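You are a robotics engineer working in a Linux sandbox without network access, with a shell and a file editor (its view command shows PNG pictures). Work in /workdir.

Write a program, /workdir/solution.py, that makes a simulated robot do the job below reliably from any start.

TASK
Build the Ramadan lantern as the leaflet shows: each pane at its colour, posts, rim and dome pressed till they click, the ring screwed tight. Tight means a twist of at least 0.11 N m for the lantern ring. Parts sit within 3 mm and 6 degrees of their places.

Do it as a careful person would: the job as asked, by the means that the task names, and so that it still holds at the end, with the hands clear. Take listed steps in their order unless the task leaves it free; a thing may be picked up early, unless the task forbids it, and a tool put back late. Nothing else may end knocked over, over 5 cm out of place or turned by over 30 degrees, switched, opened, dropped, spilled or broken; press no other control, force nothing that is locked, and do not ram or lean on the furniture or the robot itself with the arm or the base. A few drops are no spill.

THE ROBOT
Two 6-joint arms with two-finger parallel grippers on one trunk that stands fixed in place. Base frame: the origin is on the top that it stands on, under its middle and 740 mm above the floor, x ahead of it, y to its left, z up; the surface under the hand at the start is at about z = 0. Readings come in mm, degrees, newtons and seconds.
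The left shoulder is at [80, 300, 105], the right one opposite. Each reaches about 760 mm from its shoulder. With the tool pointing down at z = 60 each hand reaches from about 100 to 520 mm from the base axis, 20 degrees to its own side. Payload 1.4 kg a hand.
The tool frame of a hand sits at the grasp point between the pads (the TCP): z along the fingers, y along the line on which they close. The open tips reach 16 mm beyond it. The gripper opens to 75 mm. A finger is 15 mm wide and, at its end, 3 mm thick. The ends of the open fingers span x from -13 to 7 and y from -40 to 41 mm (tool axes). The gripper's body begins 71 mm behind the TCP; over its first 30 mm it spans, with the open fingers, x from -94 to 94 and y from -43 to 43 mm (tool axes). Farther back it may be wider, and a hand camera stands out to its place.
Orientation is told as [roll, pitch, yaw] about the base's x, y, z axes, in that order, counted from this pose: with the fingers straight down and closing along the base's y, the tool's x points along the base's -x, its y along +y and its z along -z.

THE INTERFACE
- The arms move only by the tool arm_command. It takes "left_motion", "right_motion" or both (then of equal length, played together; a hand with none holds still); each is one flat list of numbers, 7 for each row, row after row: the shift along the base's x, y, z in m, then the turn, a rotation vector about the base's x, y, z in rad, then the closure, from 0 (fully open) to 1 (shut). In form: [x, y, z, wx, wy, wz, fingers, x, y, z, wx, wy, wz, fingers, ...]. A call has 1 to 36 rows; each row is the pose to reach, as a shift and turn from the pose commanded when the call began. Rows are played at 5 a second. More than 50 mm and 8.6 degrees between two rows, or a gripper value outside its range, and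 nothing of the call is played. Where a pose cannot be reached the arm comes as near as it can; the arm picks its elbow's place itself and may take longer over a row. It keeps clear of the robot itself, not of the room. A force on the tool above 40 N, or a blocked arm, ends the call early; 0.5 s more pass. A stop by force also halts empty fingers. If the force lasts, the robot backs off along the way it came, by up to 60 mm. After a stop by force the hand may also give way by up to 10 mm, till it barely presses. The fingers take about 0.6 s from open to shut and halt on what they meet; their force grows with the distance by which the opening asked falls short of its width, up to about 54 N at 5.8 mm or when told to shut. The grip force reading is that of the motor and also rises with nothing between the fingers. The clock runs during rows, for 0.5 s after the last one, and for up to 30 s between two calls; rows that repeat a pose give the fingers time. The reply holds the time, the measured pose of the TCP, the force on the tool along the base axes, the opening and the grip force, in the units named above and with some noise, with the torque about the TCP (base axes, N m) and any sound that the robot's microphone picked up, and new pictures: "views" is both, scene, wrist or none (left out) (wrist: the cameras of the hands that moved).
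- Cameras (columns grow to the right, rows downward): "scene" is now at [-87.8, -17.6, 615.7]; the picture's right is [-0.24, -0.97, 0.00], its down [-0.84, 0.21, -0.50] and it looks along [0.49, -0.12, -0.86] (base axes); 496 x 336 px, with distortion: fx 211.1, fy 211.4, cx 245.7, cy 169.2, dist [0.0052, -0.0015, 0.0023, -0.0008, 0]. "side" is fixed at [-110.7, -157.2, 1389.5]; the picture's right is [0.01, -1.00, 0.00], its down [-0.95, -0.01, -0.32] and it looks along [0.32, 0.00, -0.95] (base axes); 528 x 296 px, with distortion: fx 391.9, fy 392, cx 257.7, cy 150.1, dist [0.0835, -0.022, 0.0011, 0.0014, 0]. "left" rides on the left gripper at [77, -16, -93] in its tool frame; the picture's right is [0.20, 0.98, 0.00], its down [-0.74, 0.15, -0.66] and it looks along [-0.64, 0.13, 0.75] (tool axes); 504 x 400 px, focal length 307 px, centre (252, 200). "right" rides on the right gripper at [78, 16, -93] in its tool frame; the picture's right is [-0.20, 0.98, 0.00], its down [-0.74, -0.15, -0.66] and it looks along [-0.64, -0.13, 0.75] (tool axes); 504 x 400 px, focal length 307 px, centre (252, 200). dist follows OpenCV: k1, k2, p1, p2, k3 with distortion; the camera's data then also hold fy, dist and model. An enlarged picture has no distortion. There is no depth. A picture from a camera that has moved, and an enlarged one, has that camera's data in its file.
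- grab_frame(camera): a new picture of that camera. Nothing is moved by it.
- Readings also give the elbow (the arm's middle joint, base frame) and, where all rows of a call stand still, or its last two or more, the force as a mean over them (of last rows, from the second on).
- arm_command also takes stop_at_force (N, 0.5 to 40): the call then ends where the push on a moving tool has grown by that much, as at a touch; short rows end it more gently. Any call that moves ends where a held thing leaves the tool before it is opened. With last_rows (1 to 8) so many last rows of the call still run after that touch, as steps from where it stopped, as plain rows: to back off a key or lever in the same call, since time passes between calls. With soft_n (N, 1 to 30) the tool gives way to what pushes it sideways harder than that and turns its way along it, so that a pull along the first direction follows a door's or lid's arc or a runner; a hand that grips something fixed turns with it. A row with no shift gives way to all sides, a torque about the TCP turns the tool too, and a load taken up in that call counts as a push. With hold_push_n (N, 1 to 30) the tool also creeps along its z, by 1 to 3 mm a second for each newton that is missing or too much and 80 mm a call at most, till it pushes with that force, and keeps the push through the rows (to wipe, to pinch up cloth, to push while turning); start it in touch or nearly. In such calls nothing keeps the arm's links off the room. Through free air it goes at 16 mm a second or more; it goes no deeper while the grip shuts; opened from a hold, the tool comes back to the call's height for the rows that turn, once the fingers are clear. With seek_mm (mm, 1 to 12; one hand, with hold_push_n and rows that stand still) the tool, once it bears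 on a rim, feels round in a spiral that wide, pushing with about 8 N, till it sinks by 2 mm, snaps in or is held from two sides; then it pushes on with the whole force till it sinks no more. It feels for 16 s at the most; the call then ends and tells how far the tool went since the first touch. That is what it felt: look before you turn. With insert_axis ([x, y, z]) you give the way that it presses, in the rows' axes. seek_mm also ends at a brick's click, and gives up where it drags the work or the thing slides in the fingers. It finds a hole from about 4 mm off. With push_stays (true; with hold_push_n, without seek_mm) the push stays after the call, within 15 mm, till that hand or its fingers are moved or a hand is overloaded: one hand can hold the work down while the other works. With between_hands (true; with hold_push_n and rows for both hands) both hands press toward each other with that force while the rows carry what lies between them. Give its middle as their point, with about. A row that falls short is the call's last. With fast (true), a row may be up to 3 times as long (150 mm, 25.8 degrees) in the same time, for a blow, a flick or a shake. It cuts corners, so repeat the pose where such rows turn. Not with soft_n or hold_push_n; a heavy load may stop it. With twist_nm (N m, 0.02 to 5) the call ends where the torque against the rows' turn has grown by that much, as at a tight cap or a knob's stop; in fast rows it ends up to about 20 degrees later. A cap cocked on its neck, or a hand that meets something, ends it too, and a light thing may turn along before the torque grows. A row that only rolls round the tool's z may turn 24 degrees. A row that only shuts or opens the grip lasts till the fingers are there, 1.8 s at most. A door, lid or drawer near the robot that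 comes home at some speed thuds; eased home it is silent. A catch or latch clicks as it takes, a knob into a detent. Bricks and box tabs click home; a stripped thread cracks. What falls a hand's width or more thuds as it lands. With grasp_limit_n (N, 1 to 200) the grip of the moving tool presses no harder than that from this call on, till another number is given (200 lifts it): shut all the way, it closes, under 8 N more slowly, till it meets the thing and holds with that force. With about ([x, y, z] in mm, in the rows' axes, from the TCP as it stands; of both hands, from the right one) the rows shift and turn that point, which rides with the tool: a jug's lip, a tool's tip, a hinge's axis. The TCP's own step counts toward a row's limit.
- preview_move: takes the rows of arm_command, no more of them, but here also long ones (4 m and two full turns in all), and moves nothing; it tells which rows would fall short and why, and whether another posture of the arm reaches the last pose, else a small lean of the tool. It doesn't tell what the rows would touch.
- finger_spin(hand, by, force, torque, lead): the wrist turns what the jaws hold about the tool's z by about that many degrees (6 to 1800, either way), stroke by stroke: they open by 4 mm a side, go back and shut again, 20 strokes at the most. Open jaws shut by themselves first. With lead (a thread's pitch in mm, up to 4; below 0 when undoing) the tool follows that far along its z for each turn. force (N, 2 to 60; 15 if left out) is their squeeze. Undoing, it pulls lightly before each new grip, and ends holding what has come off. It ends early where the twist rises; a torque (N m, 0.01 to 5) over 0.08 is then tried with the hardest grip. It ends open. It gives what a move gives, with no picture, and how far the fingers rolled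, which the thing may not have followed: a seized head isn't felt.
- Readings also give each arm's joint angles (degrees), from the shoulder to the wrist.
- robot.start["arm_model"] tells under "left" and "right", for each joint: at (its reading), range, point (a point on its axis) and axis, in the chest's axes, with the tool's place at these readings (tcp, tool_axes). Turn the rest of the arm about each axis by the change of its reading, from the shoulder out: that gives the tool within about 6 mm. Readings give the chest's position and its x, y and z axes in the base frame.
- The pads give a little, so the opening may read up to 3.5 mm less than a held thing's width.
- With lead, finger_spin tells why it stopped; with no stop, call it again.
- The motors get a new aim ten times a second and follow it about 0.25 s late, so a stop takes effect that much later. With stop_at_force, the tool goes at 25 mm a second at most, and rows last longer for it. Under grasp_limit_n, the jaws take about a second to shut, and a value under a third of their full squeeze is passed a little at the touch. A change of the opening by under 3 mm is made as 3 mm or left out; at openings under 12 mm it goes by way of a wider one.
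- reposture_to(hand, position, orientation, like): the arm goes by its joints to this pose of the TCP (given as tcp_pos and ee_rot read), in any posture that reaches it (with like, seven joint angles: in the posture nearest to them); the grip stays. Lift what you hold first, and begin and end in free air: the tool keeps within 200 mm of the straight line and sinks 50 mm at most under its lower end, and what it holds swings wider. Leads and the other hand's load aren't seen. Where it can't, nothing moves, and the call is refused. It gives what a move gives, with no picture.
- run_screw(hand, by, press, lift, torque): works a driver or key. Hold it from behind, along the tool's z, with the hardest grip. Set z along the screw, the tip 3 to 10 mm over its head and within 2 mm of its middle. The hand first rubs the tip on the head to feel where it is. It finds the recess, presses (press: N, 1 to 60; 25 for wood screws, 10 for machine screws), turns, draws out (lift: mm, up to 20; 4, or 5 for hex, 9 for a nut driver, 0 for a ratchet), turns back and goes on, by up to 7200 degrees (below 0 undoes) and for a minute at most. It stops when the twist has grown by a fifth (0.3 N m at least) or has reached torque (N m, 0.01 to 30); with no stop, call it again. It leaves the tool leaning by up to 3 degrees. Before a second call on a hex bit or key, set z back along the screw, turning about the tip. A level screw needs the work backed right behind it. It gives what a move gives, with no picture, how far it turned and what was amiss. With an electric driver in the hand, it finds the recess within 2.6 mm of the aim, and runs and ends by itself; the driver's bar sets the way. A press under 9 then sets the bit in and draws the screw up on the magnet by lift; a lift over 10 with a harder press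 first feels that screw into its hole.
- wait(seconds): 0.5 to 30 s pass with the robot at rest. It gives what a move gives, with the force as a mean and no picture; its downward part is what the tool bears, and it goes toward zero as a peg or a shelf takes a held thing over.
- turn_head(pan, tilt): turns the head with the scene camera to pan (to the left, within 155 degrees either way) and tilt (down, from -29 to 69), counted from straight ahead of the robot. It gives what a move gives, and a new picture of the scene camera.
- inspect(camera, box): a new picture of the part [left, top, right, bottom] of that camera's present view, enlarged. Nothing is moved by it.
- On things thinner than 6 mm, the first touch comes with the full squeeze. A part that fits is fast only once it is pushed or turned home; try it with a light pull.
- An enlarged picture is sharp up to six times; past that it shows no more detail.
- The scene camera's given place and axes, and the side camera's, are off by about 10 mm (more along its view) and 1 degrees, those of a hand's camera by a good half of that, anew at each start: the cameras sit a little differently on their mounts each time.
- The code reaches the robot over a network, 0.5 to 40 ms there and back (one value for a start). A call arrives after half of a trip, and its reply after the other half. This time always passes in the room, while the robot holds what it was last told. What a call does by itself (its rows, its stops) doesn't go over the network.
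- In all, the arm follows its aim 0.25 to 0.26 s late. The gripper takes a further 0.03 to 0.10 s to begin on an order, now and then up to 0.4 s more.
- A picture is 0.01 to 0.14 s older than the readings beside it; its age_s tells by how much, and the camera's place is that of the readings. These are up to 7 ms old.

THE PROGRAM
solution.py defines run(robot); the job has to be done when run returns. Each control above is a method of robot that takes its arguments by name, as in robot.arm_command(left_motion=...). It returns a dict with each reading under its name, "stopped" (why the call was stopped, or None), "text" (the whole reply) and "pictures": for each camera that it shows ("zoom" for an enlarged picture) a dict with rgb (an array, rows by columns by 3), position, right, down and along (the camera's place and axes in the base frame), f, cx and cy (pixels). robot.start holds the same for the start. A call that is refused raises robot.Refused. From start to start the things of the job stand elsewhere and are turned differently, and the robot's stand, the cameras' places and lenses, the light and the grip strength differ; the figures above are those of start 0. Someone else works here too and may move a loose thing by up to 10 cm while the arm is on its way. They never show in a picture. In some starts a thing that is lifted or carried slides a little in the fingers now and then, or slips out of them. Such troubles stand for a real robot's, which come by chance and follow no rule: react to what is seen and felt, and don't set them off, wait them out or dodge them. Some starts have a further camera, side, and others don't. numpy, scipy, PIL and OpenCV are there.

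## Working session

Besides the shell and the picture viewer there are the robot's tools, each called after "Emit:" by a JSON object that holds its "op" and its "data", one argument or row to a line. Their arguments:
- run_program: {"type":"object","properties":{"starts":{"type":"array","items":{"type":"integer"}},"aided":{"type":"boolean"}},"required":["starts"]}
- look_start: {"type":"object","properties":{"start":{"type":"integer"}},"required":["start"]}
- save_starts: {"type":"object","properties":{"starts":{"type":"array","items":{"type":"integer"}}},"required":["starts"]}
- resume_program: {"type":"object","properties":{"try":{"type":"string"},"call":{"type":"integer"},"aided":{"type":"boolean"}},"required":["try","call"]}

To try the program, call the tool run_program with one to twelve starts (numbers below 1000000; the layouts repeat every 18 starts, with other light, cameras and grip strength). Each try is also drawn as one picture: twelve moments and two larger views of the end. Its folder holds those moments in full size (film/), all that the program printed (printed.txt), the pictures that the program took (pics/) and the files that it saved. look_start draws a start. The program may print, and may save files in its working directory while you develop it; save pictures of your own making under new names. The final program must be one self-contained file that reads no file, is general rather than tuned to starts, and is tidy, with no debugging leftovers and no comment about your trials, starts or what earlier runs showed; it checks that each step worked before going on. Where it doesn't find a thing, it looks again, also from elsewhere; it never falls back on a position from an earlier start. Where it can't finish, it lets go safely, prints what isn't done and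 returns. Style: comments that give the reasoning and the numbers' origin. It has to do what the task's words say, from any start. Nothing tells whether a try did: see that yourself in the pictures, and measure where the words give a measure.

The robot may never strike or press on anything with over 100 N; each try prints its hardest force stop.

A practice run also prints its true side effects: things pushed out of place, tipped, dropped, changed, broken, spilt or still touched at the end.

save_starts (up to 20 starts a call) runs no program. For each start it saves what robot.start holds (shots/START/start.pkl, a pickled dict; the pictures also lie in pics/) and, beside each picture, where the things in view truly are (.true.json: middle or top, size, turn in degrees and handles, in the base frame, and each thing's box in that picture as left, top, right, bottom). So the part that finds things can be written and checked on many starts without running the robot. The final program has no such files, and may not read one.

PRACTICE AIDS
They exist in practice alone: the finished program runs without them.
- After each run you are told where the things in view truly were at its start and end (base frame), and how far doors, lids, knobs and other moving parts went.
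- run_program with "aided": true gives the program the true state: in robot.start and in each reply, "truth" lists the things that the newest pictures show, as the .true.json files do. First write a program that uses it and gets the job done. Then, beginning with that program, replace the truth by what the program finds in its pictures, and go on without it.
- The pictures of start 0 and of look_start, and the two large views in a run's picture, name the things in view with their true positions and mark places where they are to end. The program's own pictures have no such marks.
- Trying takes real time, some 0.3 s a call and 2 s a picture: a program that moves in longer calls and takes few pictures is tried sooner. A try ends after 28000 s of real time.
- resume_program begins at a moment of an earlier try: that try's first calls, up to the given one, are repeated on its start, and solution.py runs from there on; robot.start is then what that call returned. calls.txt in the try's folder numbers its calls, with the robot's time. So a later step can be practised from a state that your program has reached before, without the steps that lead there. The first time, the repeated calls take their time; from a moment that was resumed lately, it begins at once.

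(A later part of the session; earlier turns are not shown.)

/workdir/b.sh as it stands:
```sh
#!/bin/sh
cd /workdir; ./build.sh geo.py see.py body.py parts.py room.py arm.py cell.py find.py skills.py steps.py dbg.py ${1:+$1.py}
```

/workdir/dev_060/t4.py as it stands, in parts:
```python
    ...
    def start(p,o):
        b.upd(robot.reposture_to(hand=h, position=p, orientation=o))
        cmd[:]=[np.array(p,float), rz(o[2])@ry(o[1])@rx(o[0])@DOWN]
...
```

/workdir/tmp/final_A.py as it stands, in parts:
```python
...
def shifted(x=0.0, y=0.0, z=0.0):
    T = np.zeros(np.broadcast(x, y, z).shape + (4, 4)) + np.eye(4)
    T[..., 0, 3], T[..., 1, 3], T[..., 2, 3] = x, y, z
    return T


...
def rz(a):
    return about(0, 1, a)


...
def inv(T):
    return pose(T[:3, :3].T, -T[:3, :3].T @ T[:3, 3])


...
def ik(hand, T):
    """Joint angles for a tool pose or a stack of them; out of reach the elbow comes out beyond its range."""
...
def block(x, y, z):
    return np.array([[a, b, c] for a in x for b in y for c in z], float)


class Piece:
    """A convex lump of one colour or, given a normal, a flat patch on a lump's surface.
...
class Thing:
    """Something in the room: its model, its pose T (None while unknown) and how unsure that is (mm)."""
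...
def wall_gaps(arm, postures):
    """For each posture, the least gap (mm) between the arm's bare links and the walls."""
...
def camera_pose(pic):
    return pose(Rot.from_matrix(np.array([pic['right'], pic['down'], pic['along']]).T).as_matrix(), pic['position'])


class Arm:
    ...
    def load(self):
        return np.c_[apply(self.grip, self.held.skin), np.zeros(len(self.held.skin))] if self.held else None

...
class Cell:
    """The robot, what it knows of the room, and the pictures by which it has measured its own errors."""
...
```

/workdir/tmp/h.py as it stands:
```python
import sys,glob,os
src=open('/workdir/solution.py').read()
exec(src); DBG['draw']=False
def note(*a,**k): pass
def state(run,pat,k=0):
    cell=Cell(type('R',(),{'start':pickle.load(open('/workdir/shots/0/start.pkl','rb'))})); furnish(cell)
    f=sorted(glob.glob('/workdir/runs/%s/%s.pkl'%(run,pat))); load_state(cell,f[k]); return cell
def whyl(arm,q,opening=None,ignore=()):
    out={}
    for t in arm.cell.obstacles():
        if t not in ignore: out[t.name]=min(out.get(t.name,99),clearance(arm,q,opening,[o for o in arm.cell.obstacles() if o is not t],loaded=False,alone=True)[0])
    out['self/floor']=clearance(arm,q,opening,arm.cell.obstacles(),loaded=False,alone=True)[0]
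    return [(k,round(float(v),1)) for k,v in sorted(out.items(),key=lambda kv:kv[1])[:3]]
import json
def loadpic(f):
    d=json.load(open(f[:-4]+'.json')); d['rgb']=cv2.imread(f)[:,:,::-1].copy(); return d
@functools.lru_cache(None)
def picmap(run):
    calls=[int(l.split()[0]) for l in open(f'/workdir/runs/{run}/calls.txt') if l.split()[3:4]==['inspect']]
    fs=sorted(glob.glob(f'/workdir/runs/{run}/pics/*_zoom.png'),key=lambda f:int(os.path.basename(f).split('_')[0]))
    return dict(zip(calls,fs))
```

View /workdir/runs/063_start1099/film.png

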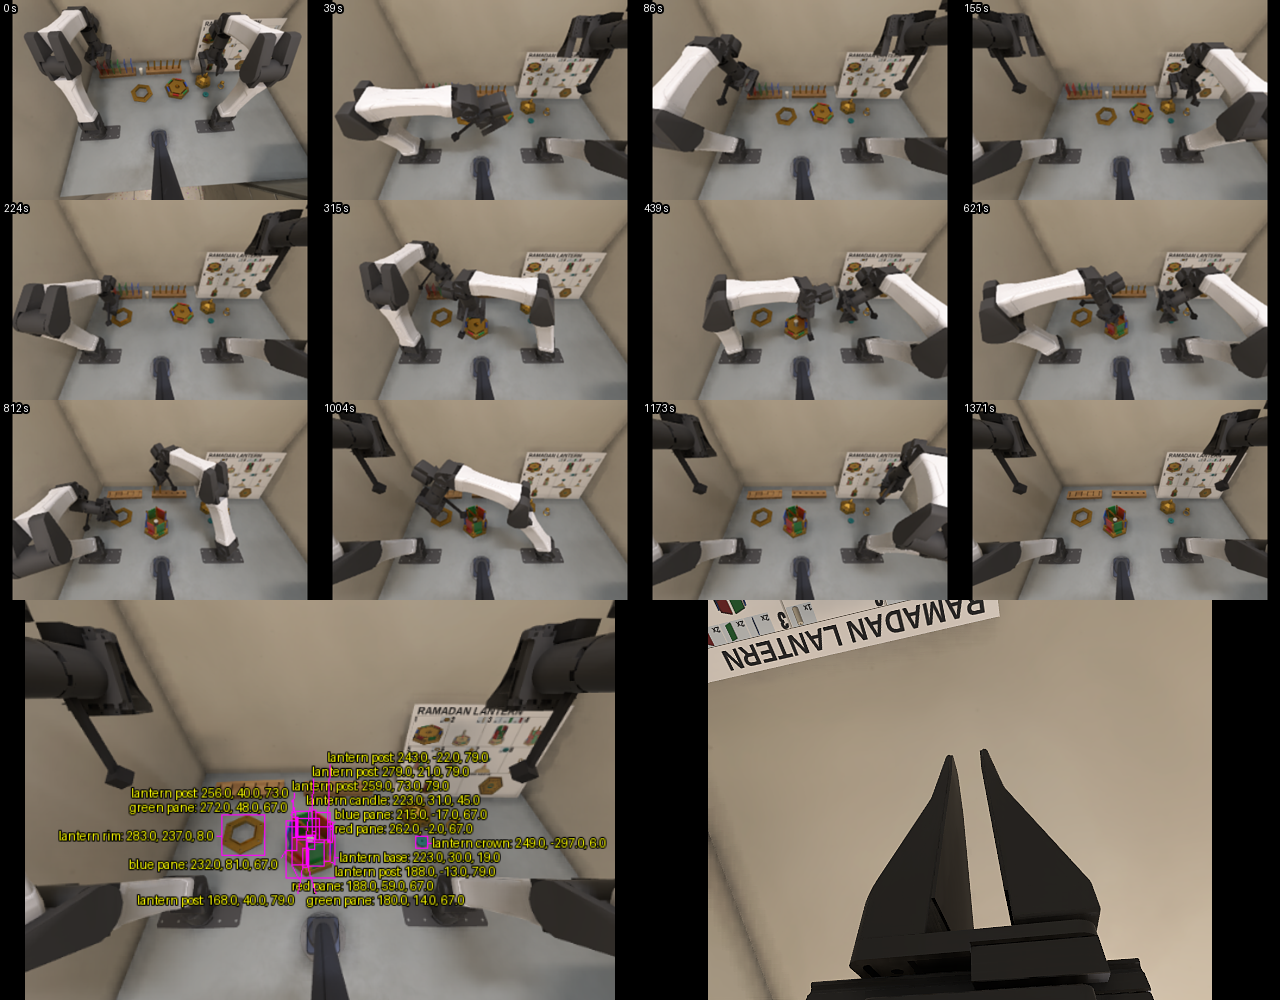

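```bash
cd /workdir && cp solution.py tmp/keep_final.py && ./b.sh && cp solution.py tmp/devsol.py && cp tmp/final_A.py solution.py && sed -i "s#open('/workdir/solution.py')#open('/workdir/tmp/devsol.py')#" tmp/h.py && cat > tmp/p1.py <<'E'
exec(open('/workdir/tmp/h.py').read())
run=sys.argv[1]; a,b=int(sys.argv[2]),int(sys.argv[3])
st=pickle.load(open('/workdir/shots/0/start.pkl','rb')); cell=Cell(type('R',(),{'start':st}))
cell.walls=[Thing('wall',[Piece(None,block((0,400),(-1500,1500),(0,1500)))],rz(90)@shifted(430.),2.0)]
T={int(l.split()[0]):l.split()[1] for l in open(f'/workdir/runs/{run}/calls.txt') if l.split()[0].isdigit()}
for c,f in picmap(run).items():
    if a<=c<=b:
        d=json.load(open(f[:-4]+'.json')); P=camera_pose(d)
        if abs(P[2,3]-615)<80 and P[0,3]<0: continue
        best=None
        for h,arm in cell.arms.items():
            Tl=P@inv(arm.mount); q=ik(h,Tl)
            if (P[1,3]>60)==(h=='left'): print(c,T[c],os.path.basename(f),h,Tl[:3,3].round(),q.round(),'wall %.1f'%wall_gaps(arm,q[None])[0])
E
grep -E "^(6[0-9][0-9]) " runs/063_start1099/calls.txt | awk '{printf "%s:%s%s ", $1, $2, substr($4,1,1)}'; echo; python3 tmp/p1.py 063_start1099 575 660
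```

```text
600:844.1i 601:844.2i 602:844.3i 603:844.4i 604:849.5a 605:849.5i 606:851.7a 607:851.7i 608:853.1a 609:854.2a 610:855.4a 611:857.1a 612:858.0a 613:860.4a 614:864.9a 615:872.9a 616:873.3i 617:873.5i 618:875.6a 619:875.7i 620:875.8i 621:877.4a 622:878.5a 623:880.2a 624:882.6a 625:884.9a 626:884.9i 627:885.1i 628:887.2a 629:890.8a 630:893.1a 631:895.4a 632:895.5i 633:895.6i 634:897.8a 635:902.7a 636:904.8a 637:904.9i 638:905.0i 639:907.8a 640:907.8i 641:907.9i 642:910.0a 643:911.4a 644:917.0a 645:918.1a 646:918.1i 647:918.3i 648:918.4i 649:922.0a 650:923.1a 651:923.1i 652:923.3i 653:923.5i 654:925.2a 655:926.3a 656:928.1a 657:930.4a 658:930.4i 659:930.6i 660:930.7i 661:933.0a 662:936.1a 663:938.3a 664:942.9a 665:943.9a 666:946.2a 667:950.6a 668:956.0a 669:956.0i 670:956.0i 671:956.0i 672:956.1i 673:956.1i 674:956.1i 675:956.2i 676:956.2i 677:956.4i 678:956.5i 679:959.7a 680:959.8i 681:963.2a 682:963.3i 683:963.5i 684:963.9i 685:964.0i 686:964.1i 687:967.4a 688:970.8a 689:970.8i 690:970.8i 691:970.8i 692:970.9i 693:970.9i 694:970.9i 695:971.0i 696:971.0i 697:973.9i 698:974.3i 699:974.6i 
576 823.6 624_zoom.png right [137.  34. 155.] [ 78.  -1. 101.  51.  -2.  -3.] wall 10.0
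578 823.9 626_zoom.png left [219. 233. 111.] [ 19. -23. 136.  80. -57. -98.] wall 10.0
580 826.2 628_zoom.png right [151.  33. 156.] [ 75.  -2. 102.  50.  -0.  -0.] wall 10.0
582 826.5 630_zoom.png left [219. 233. 111.] [ 19. -23. 136.  80. -57. -98.] wall 10.0
585 829.2 633_zoom.png right [152.  35. 156.] [ 75.  -2. 103.  49.   0.   0.] wall 10.0
587 829.5 635_zoom.png left [219. 233. 111.] [ 19. -23. 136.  80. -57. -98.] wall 10.0
596 843.1 644_zoom.png right [146.  29. 181.] [ 76.  -6. 102.  50.  -2.  -1.] wall 10.0
598 843.4 646_zoom.png left [219. 233. 111.] [ 19. -23. 136.  80. -57. -98.] wall 10.0
605 849.5 653_zoom.png left [444.  44. 155.] [-33.  39.  45.  76.  -1.   3.] wall 10.0
607 851.7 655_zoom.png left [449.  47. 119.] [-33.  37.  57.  67.  -0.   2.] wall 10.0
616 873.3 665_zoom.png left [174.  88. 151.] [-61. -16. 112.  64.  -2.  -2.] wall 10.0
619 875.7 668_zoom.png left [186.  76. 150.] [-60. -13. 110.  62.  -2.  -2.] wall 10.0
626 884.9 675_zoom.png left [180.  81. 145.] [-60. -16. 114.  59.  -2.  -1.] wall 10.0
632 895.5 681_zoom.png left [181.  75. 146.] [-61. -15. 114.  58.  -2.  -2.] wall 10.0
637 904.9 687_zoom.png left [185.  72. 146.] [-60. -16. 114.  57.  -2.  -2.] wall 10.0
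640 907.8 690_zoom.png left [184.  72. 145.] [-60. -17. 116.  55.  -2.  -1.] wall 10.0
646 918.1 696_zoom.png left [186.  74. 151.] [-59. -16. 113.  58.  -4.  -2.] wall 10.0
648 918.4 698_zoom.png right [ 59. -47. 156.] [101. -33. 129.  47. -29. -56.] wall 10.0
651 923.1 701_zoom.png left [182.  77. 152.] [-60. -22. 119.  53.  -3.  -2.] wall 1.9
653 923.5 703_zoom.png right [ 59. -47. 156.] [101. -33. 129.  47. -29. -56.] wall 10.0
658 930.4 708_zoom.png left [183.  79. 146.] [-59. -23. 121.  51.  -3.  -2.] wall -3.1
660 930.7 710_zoom.png right [ 59. -47. 155.] [101. -33. 129.  47. -29. -56.] wall 10.0
```

```bash
cd /workdir; md5sum solution.py tmp/final_A.py; wc -l solution.py; ls; ls tries 2>/dev/null | tail -5
```

```text
b834dc4d279f41c28e93f51f7b30a3d5  solution.py
b834dc4d279f41c28e93f51f7b30a3d5  tmp/final_A.py
2643 solution.py
__pycache__
b.sh
build.sh
dev
dev_039
dev_040
dev_041
dev_042
dev_043
dev_044
dev_060
final.py
l.sh
old
pics
runs
shots
simruns
solution.py
start0
tmp
```

```bash
cd /workdir; wc -l dev/*.py; ls runs | tail -20; cat dev/steps.py
```

```text
   199 dev/arm.py
    70 dev/body.py
   214 dev/cell.py
    95 dev/dbg.py
    32 dev/dv.py
   270 dev/find.py
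   170 dev/geo.py
     9 dev/head.py
    65 dev/kin.py
    12 dev/main.py
    55 dev/makers.py
    74 dev/parts.py
   200 dev/room.py
   359 dev/see.py
   252 dev/sim.py
   417 dev/skills.py
   693 dev/steps.py
    29 dev/t1.py
    40 dev/t10.py
    47 dev/t11.py
    16 dev/t12.py
    20 dev/t13.py
    18 dev/t14.py
    10 dev/t15.py
    15 dev/t16.py
    29 dev/t17.py
    25 dev/t18.py
    30 dev/t19.py
    33 dev/t2.py
    16 dev/t20.py
    14 dev/t21.py
    27 dev/t22.py
    45 dev/t23.py
    15 dev/t24.py
    55 dev/t25.py
    21 dev/t26.py
    24 dev/t27.py
     7 dev/t28.py
    13 dev/t29.py
    19 dev/t3.py
     7 dev/t30.py
    10 dev/t31.py
    44 dev/t4.py
    24 dev/t5.py
    11 dev/t6.py
    26 dev/t7.py
    13 dev/t8.py
    28 dev/t9.py
    24 dev/tcom.py
    52 dev/x0.py
    34 dev/x1.py
  4027 total
061_start1089
061_start1090
061_start1091
061_start1092
061_start1093
061_start1094
061_start1095
062_start1087
063_start1096
063_start1097
063_start1098
063_start1099
063_start1100
063_start1101
063_start1102
063_start1103
063_start1104
063_start1105
063_start1106
063_start1107
# ---------------------------------------------------------------- making room, and putting things right

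def free_hands(cell):
    """Take any push off, let go of what is better not lifted, and get out of tight places."""
    for arm in cell.arms.values():
        part = arm.held
        if arm.push.any() and not (part and part.clicked):
            arm.relax()
        with contextlib.suppress(Trouble):
            if part and (arm.width < 0.4 * arm.held_width or part not in cell.parts or part.clicked):
                let_go(arm, 12)
            elif clearance(arm, arm.joints)[0] < 8 or part and part.T[2, 3] < 15:
                arm.line(shifted(z=25) @ arm.T if part else approach(arm.T, 30))


def recover(cell, thing, afresh):
    """After a failed step, get the hands clear and find out where the thing is. If afresh, it does not stay in the hand."""
    free_hands(cell)
    arm = cell.hand_with(thing)
    # A post that has swung in the fingers only swings farther with each try.
    swung = arm and thing.step is set_post and angle(arm.grip[:3, 2], arm.planned[2, :3]) > 8
    if arm and (afresh or swung or arm.manner is thing.across):
        set_aside(arm)
    elif arm or thing.holder is cell.base or not cell.marks:        # without marks, the survey begins afresh anyway
        return
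    if thing.T is not None:
        arm = cell.nearest_arm(thing)
        if thing.taken_from[0] in cell.racks and thing.is_over(*thing.taken_from):       # it may have dropped back
            cell.set_in(thing, *thing.taken_from)
        if thing.holder:
            if not look_over(arm, thing.holder):
                locate(cell, thing.holder)
            if look_over(arm, thing):
                return
        elif thing.is_over(cell.base, thing.seat):
            check_base(cell)
            thing.T = cell.base.T @ thing.seat
            if turn_to(arm, apply(thing.T, thing.middle), (170, 260), [thing]) and check_seat(arm, thing, 6):
                return
        elif abs(apply(thing.T, thing.points)[:, 2].min()) < 8:
            with contextlib.suppress(Trouble):      # where the hand cannot go, the head may still see
                if look_over(arm, thing):
                    return
    locate(cell, thing)


def has_gone(cell, thing):
    """Whether the head has a good sight of the thing's place, and the thing is not there."""
    found = glance(cell, 'scene', thing, shift=(6, 6, 3))
    return found.shown > 30 and found.share < 0.3 or found.good(0.6) and norm((found.T - thing.T)[:3, 3]) > 10


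def check_base(cell):
    if has_gone(cell, cell.base):
        locate(cell, cell.base)


def check_table(cell):
    """Someone else works here too: find anew whatever is no longer at its place on the table."""
    for thing in [cell.base] + cell.parts:
        if thing.holder is None and not cell.hand_with(thing) \
                and (thing.T is None or apply(thing.T, thing.points)[:, 2].min() < 8 and has_gone(cell, thing)):
            locate(cell, thing)


def persist(cell, thing, step, tries=8):
    """Do a step with a thing; after each failure, take stock and begin it again."""
    for attempt in range(tries):
        try:
            note('=====', getattr(step, '__name__', 'pull'), thing.name, attempt, DBG['time'])
            if attempt:
                recover(cell, thing, attempt == 4)
            return step(cell, thing)
        except (Trouble, ValueError) as trouble:        # the sums end in the latter where there is nothing to reckon with
            print('%s: %s' % (thing.name, trouble))
            note('TROUBLE', thing.name, trouble, where(trouble))
    raise Trouble('no success with the %s in %d tries' % (thing.name, tries))


def in_the_way(cell, site, spots, radius):
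    """Whether things of this radius at these spots would stop the base on its way to the site, or crowd it there."""
    gaps = cdist(np.atleast_2d(spots)[:, :2], np.linspace(cell.base.T[:2, 3], site[:2], 12))
    # 160 mm leave the gripper's body room beside the finished lantern.
    return (gaps.min(1) < np.minimum(cell.base.radius + radius + 10, gaps[:, 0] - 1)) | (gaps[:, -1] < 160)


def free_spots(cell, part, arm, count):
    """Spots on the table, some way apart, that have room for the part and suit this arm."""
    spots = block(np.arange(160, 420, 15), np.arange(-560, 440, 15), (0,))
    room = table_gaps(cell, spots, [part], part.radius + 70) - part.radius
    cost = np.abs(np.linalg.norm(spots - arm.shoulder, axis=1) - 250) + 0.3 * cdist(spots, part.T[None, :3, 3])[:, 0] - 2 * room
    cost[(room < 15) | in_the_way(cell, cell.site[:3, 3], spots, part.radius + 10)] = np.inf
    chosen = []
    while len(chosen) < count and np.isfinite(cost.min()):
        chosen.append(spots[np.argmin(cost)])
        cost[np.linalg.norm(spots - chosen[-1], axis=1) < 50] = np.inf
    return np.reshape(chosen, (-1, 3))


def put_down(arm, goals):
    """Set the held part on the table in one of these poses."""
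    T = goals[easiest(arm, shifted(z=4) @ goals, 21)]
    arm.travel(shifted(z=25) @ T @ inv(arm.grip))
    arm.line(shifted(z=5) @ T @ inv(arm.grip))
    arm.line(shifted(z=-4) @ T @ inv(arm.grip), step=2, touching=True)
    let_go(arm).T = T


def set_aside(arm):
    """Set the held part on a free spot of the table, as it is held."""
    spots = shifted(*free_spots(arm.cell, arm.held, arm, 6).T)
    rest = arm.held.rests[-1] if arm.manner is arm.held.across else arm.held.resting(arm.held.T)
    put_down(arm, (spots[:, None] @ rz(np.arange(0, 360, 20)) @ rest).reshape(-1, 4, 4))


def shift(cell, part, arms=None):
    """Move a part to a free spot, turned so that one of these arms can easily take it. Tells whether any grasp would do."""
    goals, (hold, rest) = [], (part.across, part.rests[-1]) if part.fallen else (part.hold, part.rests[0])
    for arm in arms or cell.arms.values():
        poses = (shifted(*free_spots(cell, part, arm, 5).T)[:, None] @ rz(np.arange(0, 360, 30)) @ rest).reshape(-1, 4, 4)
        score = ease_at(arm, poses[:, None] @ hold.poses, hold.opening, [part]).max(1)
        goals += list(poses[score > score.max(initial=-np.inf) - 4])
    if not goals:
        raise Trouble('there is no free spot for the %s' % part.name)
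    goals = np.array(goals)
    arm = grab(cell, part, [part.hold] + part.spare, goals, 25)
    if arm:
        put_down(arm, goals)
        if not see(arm, part):
            raise Trouble('the %s is not where it was set down' % part.name)
    return arm is not None


def slide(cell, thing, hold, goal, force):
    """Pinch a thing that is too big to lift, and drag it over the table to the goal.

    It takes about so many newtons, which the arm is asked for beforehand; later it is asked for what it took."""
    own = [thing] + cell.parts_in(thing)
    scores = np.array([np.minimum(ease_at(arm, thing.T @ hold.poses, hold.opening, [thing]),
                                  ease_at(arm, goal @ hold.poses, hold.opening, own)) - hold.costs for arm in cell.arms.values()])
    if np.isinf(scores.max()):
        raise Trouble('no hand can drag the %s' % thing.name)
    i, k = np.unravel_index(np.argmax(scores), scores.shape)
    arm, moment = list(cell.arms.values())[i], 0.0
    note('slide', thing.name, arm.hand, scores.max(), thing.T, goal)
    arm.other.park()
    if not look_over(arm, thing):
        raise Trouble('the %s is not where it was' % thing.name)
    take(arm, thing, hold, hold.poses[k])
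    try:
        for _ in range(14):
            way, spin = (goal[:3, 3] - thing.T[:3, 3]) * (1, 1, 0), wrap(heading(goal[:, 0]) - heading(thing.T[:, 0]))
            left, centre = max(norm(way), 2 * abs(spin)), arm.grip[:3, 3]
            note('drag', thing.T, left, force, moment, arm.width, arm.force)
            if left < 8:
                break
            share = min(1.0, 30 / left)
            there = shifted(*thing.T[:2, 3] + share * way[:2]) @ rz(heading(thing.T[:, 0]) + share * spin)
            arm.line(there @ inv(arm.grip), push=arm.torques(np.r_[force * way / left, 0, 0, moment], centre), touching=True)
            behind = (there - thing.T)[:3, 3] @ unit(way)       # the arm gives by about 8 mm for each newton here
            force, moment = np.clip(force + behind / 8, 0, 14), np.clip(arm.wrench(centre)[5], -0.7, 0.7)
        arm.relax()
    finally:
        let_go(arm, 12, hold.lead)
        cell.put(thing, level(thing.T))
    if not look_over(arm, thing):
        raise Trouble('the %s is not where it was dragged' % thing.name)


def best_pull(cell, rack, parts):
    """Where the rack lets these parts be taken most easily. It stays within 40 mm of its place, where 50 are allowed."""
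    def gap(T):
        edges = np.vstack([np.linspace(*corners, 12) for corners in rack.points[::2].reshape(2, 2, 3)])
        return table_gaps(cell, apply(T, edges), [rack] + cell.parts_in(rack), 5.0).min()

    def merit(T):
        cell.put(rack, T)
        scores = [choose_grasp(cell.arms.values(), part, [part.hold] + part.spare * (part.holder is None), None, 0).score
                  for part in parts]
        away = norm((T - rack.home)[:2, 3])
        note('pull', sixes(inv(rack.home) @ T), np.array(scores))
        return np.clip(scores, -60, 15).sum() - 0.3 * away - 500 * (away > 46) + 5 * (T is start)

    start, yaws = rack.T, (0, -12, 12) if rack is cell.racks[0] else (0,)       # a post turns in its hole, a pane does not
    goals = [rack.home @ rz(bend) @ shifted(distance) @ rz(yaw - bend)
             for distance, bend, yaw in itertools.product((24, 32, 40), range(0, 360, 30), yaws)]
    goal = max([start] + [T for T in goals if gap(T) > min(gap(start), 3)], key=merit)
    cell.put(rack, start)
    return None if goal is start else goal


def pull_rack(cell, rack, parts):
    """Pull a rack, if that helps much in taking these parts from it or from beside it."""
    if not look_over(cell.nearest_arm(rack), rack):
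        raise Trouble('the %s is not where it was' % rack.name)
    rack.home = rack.T if rack.home is None else rack.home
    while cell.parts_in(rack) and (goal := best_pull(cell, rack, parts)) is not None:
        # The handle is a pane or post near the rack's middle, taken low, so that the rack neither turns nor tips.
        handle = min(cell.parts_in(rack), key=lambda p: abs(p.seat[1, 3]))
        length, width, _ = np.ptp(handle.points, axis=0)
        poses = handle.seat @ rz([0, 180])[:, None] @ held_at((-0.2 * length, 0, 42), [35, 42, 50])
        slide(cell, rack, Hold(poses, 0.0, width + 12, width, lead=80), goal, 1.5)
        if norm((rack.T - rack.home)[:2, 3]) < 46:
            break


def make_room(cell, part):
    """No grasp fits round a part, so move its nearest neighbour."""
    def gap(thing):
        return box_gap(apply(inv(thing.T), part.T[None, :3, 3]).T, thing.points)[0]

    neighbour = min((t for t in cell.racks + cell.parts if t is not part and t.holder is None and t.T is not None), key=gap)
    if gap(neighbour) > 110:
        raise Trouble('no hand can take the %s' % part.name)
    persist(cell, neighbour, functools.partial(pull_rack, parts=[part]) if neighbour in cell.racks else shift, 2)


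# ---------------------------------------------------------------- the steps of the leaflet

def choose_site(cell):
    """Where the base is to stand: near enough to the left arm for all six slots, and to the right for the top parts.

    From 320 and 380 mm on, the arms have to lean more and more. The panes' racks are on the left, so a
    corner of the base is to point at that shoulder: then each slot takes a pane with a moderate roll of the wrist."""
    base, sites = cell.base, block(np.arange(190, 271, 10), np.arange(-30, 71, 10), (0,))
    sites = np.vstack([sites, base.T[:3, 3] * (1, 1, 0)])
    left, right, drag = cdist([cell.left.shoulder, cell.right.shoulder, sites[-1]], sites)
    loose = [part for part in cell.parts if part.holder is None]
    cost = np.maximum(left - 320, 0) / 10 + np.maximum(right - 380, 0) / 10 + 0.01 * drag \
        + np.maximum(150 - table_gaps(cell, sites, [base] + loose, 150.0), 0) / 10 + np.maximum(190 - sites[:, 0], 0) \
        + [3 * sum(in_the_way(cell, site, part.T[:3, 3], part.radius)[0] for part in loose) for site in sites]
    site, yaw = sites[np.argmin(cost)], heading(base.T[:, 0])
    return shifted(*site) @ rz(yaw + wrap(heading(site - cell.left.shoulder) - yaw, 60))


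def set_base(cell, base):
    def off_site(leeway=1.0):
        off = sixes(inv(cell.site) @ base.T)
        return norm(off[:2]) > 14 * leeway or abs(wrap(off[5], 60)) > 8 * leeway

    check_table(cell)
    cell.site = choose_site(cell)
    note('site', cell.site, base.T)
    for part in cell.parts:
        if part.holder is None and in_the_way(cell, cell.site[:3, 3], part.T[:3, 3], part.radius)[0]:
            if not persist(cell, part, shift):
                raise Trouble('the %s cannot be moved out of the way' % part.name)
    if off_site():
        # One finger goes into the candle's well, the other outside a flat of the base.
        poses = base.alike[:, None] @ held_at((0, (WELL_SIDE + BASE_SIDE) / 2, BASE_TOP - 8), [0, 8], (0, 0, TIP))
        slide(cell, base, Hold(poses, 0.0, 66, 52.5), cell.site, 6.0)
    if not off_site(1.6) and cdist(np.array(cell.marks)[:, :2], base.T[None, :2, 3]).min() > 30:
        calibrate(cell, base, 3)        # the arms' errors matter most where the lantern is built
        check_base(cell)
    if off_site(1.6):
        raise Trouble('the base is not at its site')


def fetch(cell, part, hover, turns=None):
    """Take a part for the lantern, if need be after setting it down afresh. Returns the arm and the seat, turned to suit it."""
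    seats = part.place @ (part.alike if turns is None else turns)
    goals, givers = cell.base.T @ seats, None
< truncated lines 335-483 >
...arm.grip), arm.width)
    note('range', middle, width)
    sweep = min(45, width)
    start = ring.place @ rz(middle + sweep / 2)
    entry = shifted(z=RING_ENTRY) @ start
    bring(arm, shifted(z=20) @ start)
    arm.fingers(0, gently=True)     # the thread has to be able to set the nut straight between the pads
    for _ in range(6):
        hover(arm, shifted(z=2.5) @ entry)
        arm.line(tool_for(arm, shifted(z=-3) @ entry), step=1.5, touching=True)
        arm.line(tool_for(arm, shifted(z=-3) @ entry), step=0.5, push=downward(arm, 3), touching=True)
        measure(arm, ring)
        off = offset(arm, start)
        note('on stud', off, arm.force)
        if norm(off[:2]) < 4:       # the turning also rubs it toward the middle, where it drops over the stud
            for turned in np.linspace(0, sweep, 5)[1:]:
                height = min(off[2], offset(arm, start)[2]) - 1
                way = [tool_for(arm, shifted(z=height) @ start @ rz(-a)) for a in (turned - sweep / 8, turned)]
                arm.line(*way, step=6, push=downward(arm, 3), touching=True)
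            note('turned', offset(arm, start))
        arm.relax()
        before = offset(arm, start)[2]
        if cell.all_clicked():      # the arm is so soft here that a pull of 1.5 N lifts what is loose by over 5 mm
            arm.line(shifted(z=2) @ arm.T, step=1, push=downward(arm, -1.5), touching=True)
        rise = offset(arm, start)[2] - before
        measure(arm, ring)
        off = offset(arm, start)
        note('pulled', rise, off, arm.force)
        arm.relax()
        if rise < 2.5 and norm(off[:2]) < 4.5 and off[2] < RING_ENTRY - 0.5:
            ring.seat = shifted(z=RING_ENTRY - 3) @ start @ rz(off[5])
            return leave(arm, 30)       # wide enough to pass the loop
        arm.line(shifted(z=max(RING_ENTRY + 5 - off[2], 1)) @ arm.T, step=3)
    raise Trouble("the ring's thread does not catch")


def tighten(cell, ring):
    """Screw the ring down in quarter turns, taking its loop by the faces and by the edges in turn.

    A hard grip lets every jolt of the arm through to the dome's click, so it is kept for the last 3 mm."""
    def tool(yaw):
        return cell.base.T @ shifted(z=height) @ ring.place @ rz(yaw) @ grasp

    def sweep(first, last, **options):
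        arm.line(*[tool(yaw) for yaw in np.linspace(first, last, int(abs(first - last) / 8) + 2)[1:]], rest=0, **options)

    def hand_yaw():
        return end + wrap(heading((inv(cell.base.T @ ring.place) @ arm.T @ inv(grasp))[:, 0]) - end)

    def twist():
        return arm.torque[2] + np.cross(arm.T[:3, 3] - ring.T[:3, 3], arm.force)[2] / 1000

    def creep():
        """Go on in small steps. Of the reading, 0.06 N m are friction and 0.03 noise; it rises by a good 0.01 N m a
        degree once the ring is seated. So 3 degrees past a steady 0.22 N m, the twist is about 0.2 N m."""
        first, readings = hand_yaw(), [0, 0]
        for yaw in np.arange(first - 1.5, max(first - 30, end - 4), -1.5):
            arm.line(tool(yaw), step=3, touching=True)
            readings.append(twist())
            steady = np.median(readings[-3:])
            note('creep', yaw, hand_yaw(), twist(), arm.width)
            if arm.width < arm.held_width - 0.5:        # the loop is working its way out of the pads
                return steady >= 0.19
            if steady >= 0.22:
                arm.line(tool(yaw - 3), step=3, touching=True)
                note('final', hand_yaw(), twist(), arm.width)
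                return True
        return False

    # The loop's edges belong in the middle of the pads; for its faces the pads have to lie on its near arc.
    grasp, _ = grasps = [held_at((0, 0, RING_LOOP), 60, pad) for pad in ((0, 0, 10), (-1.5, 0, 7))]
    arm = max(cell.arms.values(), key=lambda arm: turning_range(arm, ring, grasp, 60)[1])
    end = turning_range(arm, ring, grasp, 60)[0] - 50
    note('range', arm.hand, turning_range(arm, ring, grasp, 60))
    seat = inv(ring.place) @ ring.seat
    height, yaw = seat[2, 3], heading(seat[:, 0])
    arm.closure = 1 - 60 / FULL_OPENING
    arm.travel(approach(tool(end + 45), 40))
    for stroke in range(48):        # the thread has under 7 turns of 1 mm
        if stroke % 3 == 0:
            found = measure(arm, ring, 0 if stroke else 4)
            if not found.good(0.4):
                ring.holder = None
                raise Trouble('the ring is not seen on its stud')
            seat = inv(cell.base.T @ ring.place) @ found.T
            # Each picture tells the height to 1.5 mm only, but the thread tells exactly how it changes.
            height, yaw = height + (seat[2, 3] - height) / min(2 + stroke / 3, 5), heading(seat[:, 0])
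        begin = end + 8 + (yaw - end - 8) % 90
        grasp, low = grasps[round((begin - yaw) / 90) % 2], height < 3
        if stroke:
            sweep(hand_yaw(), begin, step=14)
        else:
            arm.line(approach(tool(begin), 40), tool(begin))
        arm.settle(tool(begin), (0, 0, 10), 2.5, 1)
        arm.fingers(0, gently=not low)
        note('stroke', stroke, height, yaw, begin - end, arm.width, apply(arm.T, (0, 0, 10)) - apply(tool(begin), (0, 0, 10)))
        ring.holder = None
        arm.hold(ring, inv(arm.T) @ cell.base.T @ shifted(z=height) @ ring.place @ rz(yaw))
        try:
            if not (2 < arm.width < 8 or 33 < arm.width < 39):
                raise Trouble('the fingers missed the ring')
            try:
                sweep(begin, end, step=7 if low else 14, touching=True, twist_nm=0.12,
                      push=downward(arm, 1.5 if height > 5 else 0))
                resists = twist() >= 0.15
            except Stopped:
                resists = True
            note('   end', hand_yaw() - end, twist(), arm.force, arm.width, resists)
            ring.tight = resists and low and creep()
            if arm.push.any():
                arm.relax(1)
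        finally:
            turned = begin - hand_yaw()
            height, yaw, arm.held = height - turned / 360, yaw - turned, None
            cell.set_in(ring, cell.base, shifted(z=height) @ ring.place @ rz(yaw))
            arm.fingers(60)
        if ring.tight or not cell.all_clicked():
            break
    with contextlib.suppress(Trouble):
        sweep(hand_yaw(), end + 45, step=14)
        arm.line(approach(arm.T, 40))
    if not cell.all_clicked():
        raise Trouble('a click has come undone')
    if not ring.tight:
        raise Trouble('the ring does not get tight')


# ---------------------------------------------------------------- the job

class Part(Thing):
    """A part of the lantern: its place on the base, the step that sets it there, and how it is taken.

    The spare holds are only for moving it on the table. A part that can fall over has a hold across it for that
    case, and then its last rest is the lying one."""

    def __init__(self, name, model, turns, place, step, hold, spare=(), across=None, clicks=False, rests=(np.eye(4),)):
        super().__init__(name, model, turns=turns, rests=rests)
        self.place, self.step, self.hold, self.spare, self.across, self.clicks = place, step, hold, list(spare), across, clicks
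        self.spins, self.tight = step is set_ring, False
        self.poor_giver = None      # the arm that has failed to pass it to the other one
        if step is set_pane:        # a pane is the same either way up
            self.alike = np.vstack([self.alike, shifted(z=PANE_HEIGHT) @ ry(180) @ self.alike])

    @property
    def fallen(self):
        return self.across is not None and abs(self.T[2, 2]) < 0.5


def make_parts():
    """All parts in the leaflet's order. The more upright the hand, the stiffer the arm, hence the cost of a tilt."""
    def hold(poses, tilts, *sizes):
        tilts = np.array(tilts, float)
        return Hold(poses(tilts), 0.4 * np.abs(tilts), *sizes)

    def lying(length, width, thickness, height, leans, yaw=0):
        """The holds from above on a lying part. At this height and with these leans, the other hand has room at its top."""
        def across(heights, leans, rolls):
            heights, leans, rolls = np.meshgrid(heights, leans, rolls)
            depths = thickness / 2 - 0.8 - 5.8 * np.abs(np.sin(np.radians(leans)))      # the fingertips are 11.6 mm wide
            poses = rz(yaw) @ shifted(depths, 0, heights) @ held_at((0, 0, 0), 90 + leans, (1.2, 0, TIP)) @ rz(rolls)
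            return Hold(poses, 0.4 * np.abs(leans) + 0.1 * np.abs(heights - height), width + 14, width, 2.0)

        return {'across': across(height, leans, 0),
                'spare': [across(np.linspace(11, length - 11, 4), np.arange(-24, 25, 12), (0, 180))]}

    rim_foot = BASE_TOP + POST_HEIGHT
    crown_foot = rim_foot + RIM_PLATE + KNOB_TOP
    # Close to a wall there is room for the gripper's body only if the hand leans sideways.
    leans, tilts = np.meshgrid((0, -10, 10, -15, 15, -20, 20, -25, 25), np.arange(0, 51, 10))
    candle = Hold(shifted(z=47) @ rx(leans) @ held_at((0, 0, 0), tilts), 0.3 * tilts + 0.5 * np.abs(leans), 33, 22)
    pane = hold(lambda t: held_at((0, 0, PANE_HEIGHT - 12), t), (15, 20, 25, 30, 35, 40, 50), 22, 4)
    # A post is taken by its pin. From above the hand's camera tells its height badly; beyond 25 degrees it may lose its foot.
    tilts = np.array([15, 20, 25, 30, 35, 42, 50])
    post = Hold(on_axis(POST_HEIGHT, tilts, 2.8), 8 + 0.4 * abs(tilts - 20) + np.maximum(tilts - 25, 0), 9, 4.6, 2.0)
    rim = hold(lambda t: np.array([held_at((0, side * COLLAR_OUT, RIM_PLATE + 1.5), t, (7, 0, TIP)) for side in (1, -1)]),
               (10, 20, 30, 40), 16, 2.5)       # by a wall of its collar
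    dome = hold(lambda t: rz([0, 20, 40])[:, None] @ on_axis(63, t), (25, 30, 35, 40, 45), 44, 23.8)       # by its knob
    crown = hold(lambda t: on_axis(2.5, t), (30, 35, 40, 45), 54, 34)
    nut = hold(lambda t: rz(90) @ held_at((0, 0, 6), 90 - t, (2.5, 0, 12.5)), (0, 5, 10, 15, 20), 36, 22.4)
    # The ring lies on the edges of its nut and its loop, 12 degrees past the level. The hand can lean round the nut.
    leans, tilts = np.meshgrid((0, -9, 9, -18, 18), np.arange(-30, 46, 15))
    lying_nut = Hold(shifted(z=6) @ rz(leans) @ rx(102) @ rz([90, -90])[:, None, None] @ held_at((0, 0, 0), tilts, (1, 0, 11)),
                     0.4 * np.abs(tilts) + 0.8 * np.abs(leans), 34, 22.4)
    return [
        Part('candle', CANDLE, 24, shifted(z=WELL_FLOOR), set_candle, candle, rests=[np.eye(4), ry(90)],
             **lying(58, 22, 22, 11, (0, -12, 12))),
        *[Part('pane', pane_model('glass'), 2, None, set_pane, pane, rests=[rx(-90)],
               **lying(PANE_HEIGHT, 42, 4, 15, (12, 18), 90)) for _ in range(6)],
        *[Part('post', POST, 24, rz(60 * k) @ shifted(PIN_OUT, 0, BASE_TOP), set_post, post,
               clicks=True, rests=[np.eye(4), ry(90)], **lying(POST_HEIGHT, 11, 11, 32, (0, 12))) for k in range(6)],
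        Part('rim', RIM, 6, shifted(z=rim_foot), set_rim, rim, clicks=True),
        Part('dome', dome_model(), 6, shifted(z=rim_foot + RIM_PLATE), set_dome, dome,
             [hold(lambda t: rz([0, 30])[:, None] @ on_axis(65, t), (-10, 0, 12), 44, 23.8)], clicks=True),
        Part('crown', crown_model(True), 24, shifted(z=crown_foot), set_crown, crown,
             [hold(lambda t: on_axis(3.5, t), (-10, 0, 15), 50, 34)]),
        Part('ring', ring_model(), 2, shifted(z=crown_foot + CROWN_HEIGHT), set_ring, nut, [lying_nut], rests=[rx(-102)])]


def survey_room(cell, base):
    """Find the walls and the base, and the errors of the arms and cameras by that and by things far from it."""
    if not cell.marks:
        cell.lens['scene'] = cell.call('turn_head', pan=next(cell.pans), tilt=52)['pictures']['scene']
    views = head_views(cell)
    find_room(cell, views, cell.leaflet, 8.0)
    locate(cell, base, views)
    calibrate(cell, base, 4)
    views = head_views(cell)
    find_room(cell, views, cell.leaflet, 15.0)
    for thing in cell.racks + [part for part in cell.parts if part.step is set_dome]:
        cell.park()
        if pick_out(cell, thing, views, thing.rests[:1]):
            calibrate(cell, thing, 2)


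def survey_table(cell, base):
    """Find all the rest, and which pane belongs in which slot."""
    views = head_views(cell)
    find_room(cell, views, cell.leaflet, 2.0)
    for thing in cell.racks + sorted((p for p in cell.parts if p.holder is None), key=lambda p: -p.radius):
        locate(cell, thing, views)
    cell.park()
    marks = read_marks(cell)
    for pane, slot in zip(cell.parts_in(cell.racks[0]), match_panes(cell, cell.racks[0], marks)):
        pane.name, pane.model = marks[slot] + ' pane', pane_model(marks[slot])
        pane.place = rz(60 * slot + 30) @ shifted(SLOT_OUT, 0, WELL_FLOOR) @ rz(90)
    base.model, cell.floor = base_model(marks), 0.0


def set_part(cell, part):
    cell.fitting = part
    check_table(cell)
    if part.holder is not cell.base:
        part.step(cell, part)
    if part.step in (set_crown, set_ring) and not cell.all_clicked():
        press_again(cell)
    if part.step is set_ring and not part.tight:
        tighten(cell, part)


def furnish(cell):
    cell.parts, cell.leaflet = make_parts(), Thing('leaflet', LEAFLET)
    cell.racks = [Thing('pane rack', PANE_RACK), Thing('post rack', POST_RACK)]
    cell.things += cell.parts + cell.racks + [cell.leaflet]
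    for rack, step in zip(cell.racks, (set_pane, set_post)):
        for part, y in zip([p for p in cell.parts if p.step is step], RACK_PLACES):
            part.holder, part.seat = rack, shifted(0, y, RACK_FLOOR)


def in_order(cell):
    """The parts in the leaflet's order. Of panes and posts the far places come first, so that none hides the next one.

    The posts are taken from right to left: the one nearest the leaflet may need its rack pulled, by one of the others."""
    def nearness(place):
        return -norm(apply(cell.base.T, place[:3, 3]) - cell.left.shoulder)

    posts = cell.parts_in(cell.racks[1])
    for post, place in zip(sorted(posts, key=lambda p: p.T[1, 3]), sorted((p.place for p in posts), key=nearness)):
        post.place = place
    steps = [part.step for part in cell.parts]
    return sorted(cell.parts, key=lambda p: (steps.index(p.step), nearness(p.place)))


def build(cell):
    for arm in cell.arms.values():      # the fingertips may begin just between the tops of the panes
        with contextlib.suppress(Trouble):
            arm.line(shifted(z=20) @ arm.T @ ry(-6))
    for step in (survey_room, survey_table, set_base):
        persist(cell, cell.base, step)
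    for part in in_order(cell):
        persist(cell, part, set_part)


def clear_hands(cell):
    """Set down what is still held, and park the arms."""
    for _ in range(3):
        for arm in cell.arms.values():
            with contextlib.suppress(Trouble, ValueError):
                free_hands(cell)
                if arm.held:
                    set_aside(arm)
                arm.park()
```

```bash
cd /workdir; sed -n 240,400p dev/steps.py
```

```text
    check_table(cell)
    cell.site = choose_site(cell)
    note('site', cell.site, base.T)
    for part in cell.parts:
        if part.holder is None and in_the_way(cell, cell.site[:3, 3], part.T[:3, 3], part.radius)[0]:
            if not persist(cell, part, shift):
                raise Trouble('the %s cannot be moved out of the way' % part.name)
    if off_site():
        # One finger goes into the candle's well, the other outside a flat of the base.
        poses = base.alike[:, None] @ held_at((0, (WELL_SIDE + BASE_SIDE) / 2, BASE_TOP - 8), [0, 8], (0, 0, TIP))
        slide(cell, base, Hold(poses, 0.0, 66, 52.5), cell.site, 6.0)
    if not off_site(1.6) and cdist(np.array(cell.marks)[:, :2], base.T[None, :2, 3]).min() > 30:
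        calibrate(cell, base, 3)        # the arms' errors matter most where the lantern is built
        check_base(cell)
    if off_site(1.6):
        raise Trouble('the base is not at its site')


def fetch(cell, part, hover, turns=None):
    """Take a part for the lantern, if need be after setting it down afresh. Returns the arm and the seat, turned to suit it."""
    seats = part.place @ (part.alike if turns is None else turns)
    goals, givers = cell.base.T @ seats, None
    for _ in range(4):
        if part.fallen:
            givers = [arm.other for arm in cell.arms.values()
                      if np.isfinite(ease_at(arm, goals[:, None] @ part.hold.poses, part.hold.opening, [part], hover)).any()]
            givers = [arm for arm in givers if arm is not part.poor_giver] or givers
            arm = grab(cell, part, [part.across], None, 0, givers)
        else:
            arm = grab(cell, part, [part.hold], goals, hover)
        if arm:
            arm = pass_on(arm, goals, hover) if arm.manner is part.across else arm
            part.seat = seats[easiest(arm, goals, hover)]
            return arm, part.seat
        if part.holder or not shift(cell, part, givers):
            make_room(cell, part)
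    raise Trouble('no hand can take the %s for the lantern' % part.name)


def set_candle(cell, candle):
    arm, seat = fetch(cell, candle, 35)
    bring(arm, shifted(z=35) @ seat)
    any(lower(arm, seat, 4) for _ in pecks(arm, shifted(z=BASE_TOP - WELL_FLOOR) @ seat))
    leave(arm, 19)


def set_pane(cell, pane):
    """A pane goes in corner first, slides to the slot's end and then stands up, which needs no exact heading."""
    def slanted(along, height, slant=6.0):
        return seat @ shifted(21 + along, 0, height) @ ry(slant) @ shifted(-21)

    arm, seat = fetch(cell, pane, 30)
    top = BASE_TOP - WELL_FLOOR
    bring(arm, shifted(z=32) @ seat)
    for _ in pecks(arm, slanted(-3, top - 0.5), (21, 0, 0), likely=0.3):
        way = slanted(4, top - 4.5), slanted(4, top - 4.5, 0), slanted(0, top - 11, 0)
        arm.line(*[tool_for(arm, T) for T in way], step=2, touching=True)
        note('stood', offset(arm, seat), arm.force)
        if offset(arm, seat)[2] < top - 5.5 and lower(arm, seat, 3):
            break
    leave(arm, 11)


def set_post(cell, post):
    rack = cell.racks[1]
    if len(cell.parts_in(rack)) == 6:       # beside the leaflet or a wall, a post might be had only with a badly tilted hand
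        with contextlib.suppress(Trouble):
            persist(cell, rack, functools.partial(pull_rack, parts=cell.parts_in(rack)), 2)
    arm, seat = fetch(cell, post, 15)
    bring(arm, shifted(*14 * unit(seat[:2, 3]), 15) @ seat)
    any(press(arm, seat, (12, 18)) for _ in pecks(arm, shifted(z=PIN_TOP - BASE_TOP) @ seat))
    leave(arm, 9)


def come_over(cell, part, poses, costs, opening):
    """Bring an empty hand 4 mm over the easiest of these poses at a part of the lantern. Returns the arm and the pose."""
    scores = np.array([ease_at(arm, cell.base.T @ poses, opening, [part], 15) - costs for arm in cell.arms.values()])
    if np.isinf(scores.max()):
        raise Trouble('no hand can press the %s' % part.name)
    i, *k = np.unravel_index(np.argmax(scores), scores.shape)
    arm, on_base = list(cell.arms.values())[i], poses[tuple(k)]
    arm.closure = 1 - opening / FULL_OPENING
    arm.travel(approach(cell.base.T @ on_base, 25))
    watch(arm, apply(part.T, part.middle))
    for height in (10, 4):
        measure(arm, part)
        arm.settle(shifted(z=height) @ cell.base.T @ on_base, FINGERTIPS)
    return arm, cell.base.T @ on_base


def bear_down(arm, goal, done):
    """Push straight down with the fingertips, which are at the tool pose goal, harder and harder until it is done."""
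    for force in (4, 12, 19, 25, 30, 34):       # the robot gives up at 40 N, and presses up to 3 N harder than asked
        arm.line(shifted(z=-1.5) @ arm.T, step=0.8, push=downward(arm, force, FINGERTIPS), touching=True)
        sunk = (apply(goal, FINGERTIPS) - apply(arm.T, FINGERTIPS))[2]
        note('bear', force, done(), sixes(inv(goal) @ arm.T), sunk, arm.force, arm.width)
        if done() or sunk > 6 + 0.3 * force:        # the joints' flex alone makes it seem to sink 0.3 mm a newton
            break


def press_collar(cell, rim):
    """Press on two opposite corners of the rim's collar with the open fingers, which loads all six pins alike."""
    tilts = np.array([10, 20, 30, 40])
    poses = (rim.seat @ rim.alike)[:, None] @ rz(90) @ held_at((0, 0, COLLAR_TOP), tilts, FINGERTIPS)
    arm, goal = come_over(cell, rim, poses, 0.4 * tilts, FULL_OPENING)
    arm.line(shifted(z=-3) @ goal, step=2, touching=True)
    bear_down(arm, goal, lambda: rim.clicked)
    arm.relax()
    arm.line(approach(arm.T, 35))
    return arm


def press_again(cell):
    """Press home whatever has come undone under the crown. Held by its sides, the crown passes the push to the dome."""
    crown, ring = cell.parts[-2:]
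    poses = (crown.seat @ crown.alike)[:, None] @ crown.hold.poses
    # The ring's loop is wider than the crown, so it had better not lie across the fingers.
    across = np.abs(poses[..., :3, 1] @ ring.seat[:3, 0]) if ring.holder is cell.base else 0
    arm, goal = come_over(cell, crown, poses, crown.hold.costs + 12 * across ** 4, crown.hold.opening)
    arm.settle(goal, FINGERTIPS)
    arm.fingers(0)
    try:
        if abs(arm.width - crown.hold.width) < 4:
            bear_down(arm, goal, cell.all_clicked)
            arm.relax(push=downward(arm, 2.5, FINGERTIPS))
    finally:
        arm.fingers(crown.hold.opening)
        arm.line(approach(arm.T, 35))
    if not cell.all_clicked():
        raise Trouble('a click has come undone')


def set_rim(cell, rim):
    """The rim is held at one side, so it is only laid on the pins with that grip."""
    arm, seat = fetch(cell, rim, 18)
    bring(arm, shifted(z=18) @ seat)
    for _ in pecks(arm, shifted(z=POST_PIN) @ seat):
        if press(arm, seat, (9,), apply(inv(arm.grip), (3, 0, 12))) or -3.5 < offset(arm, seat)[2] < 4.5:
            break
    let_go(arm, 12)
    confirm(arm if rim.clicked else press_collar(cell, rim), rim)


def set_dome(cell, dome):
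    arm, seat = fetch(cell, dome, 20)
    bring(arm, shifted(z=20) @ seat)
    any(press(arm, seat, (12, 20, 27, 34)) for _ in pecks(arm, shifted(z=COLLAR_TOP - RIM_PLATE) @ seat))
    leave(arm, 17)


def set_crown(cell, crown):
    arm, seat = fetch(cell, crown, 30)
    crown.model = crown_model(False)
    bring(arm, shifted(z=30) @ seat)
    any(lower(arm, seat, 2) for _ in pecks(arm, shifted(z=STUD_TOP - KNOB_TOP) @ seat))
    leave(arm, 16)


def turning_range(arm, ring, grasp, opening):
    """The middle and the width (degrees) of the widest range through which the arm can turn this grasp on the stud."""
```

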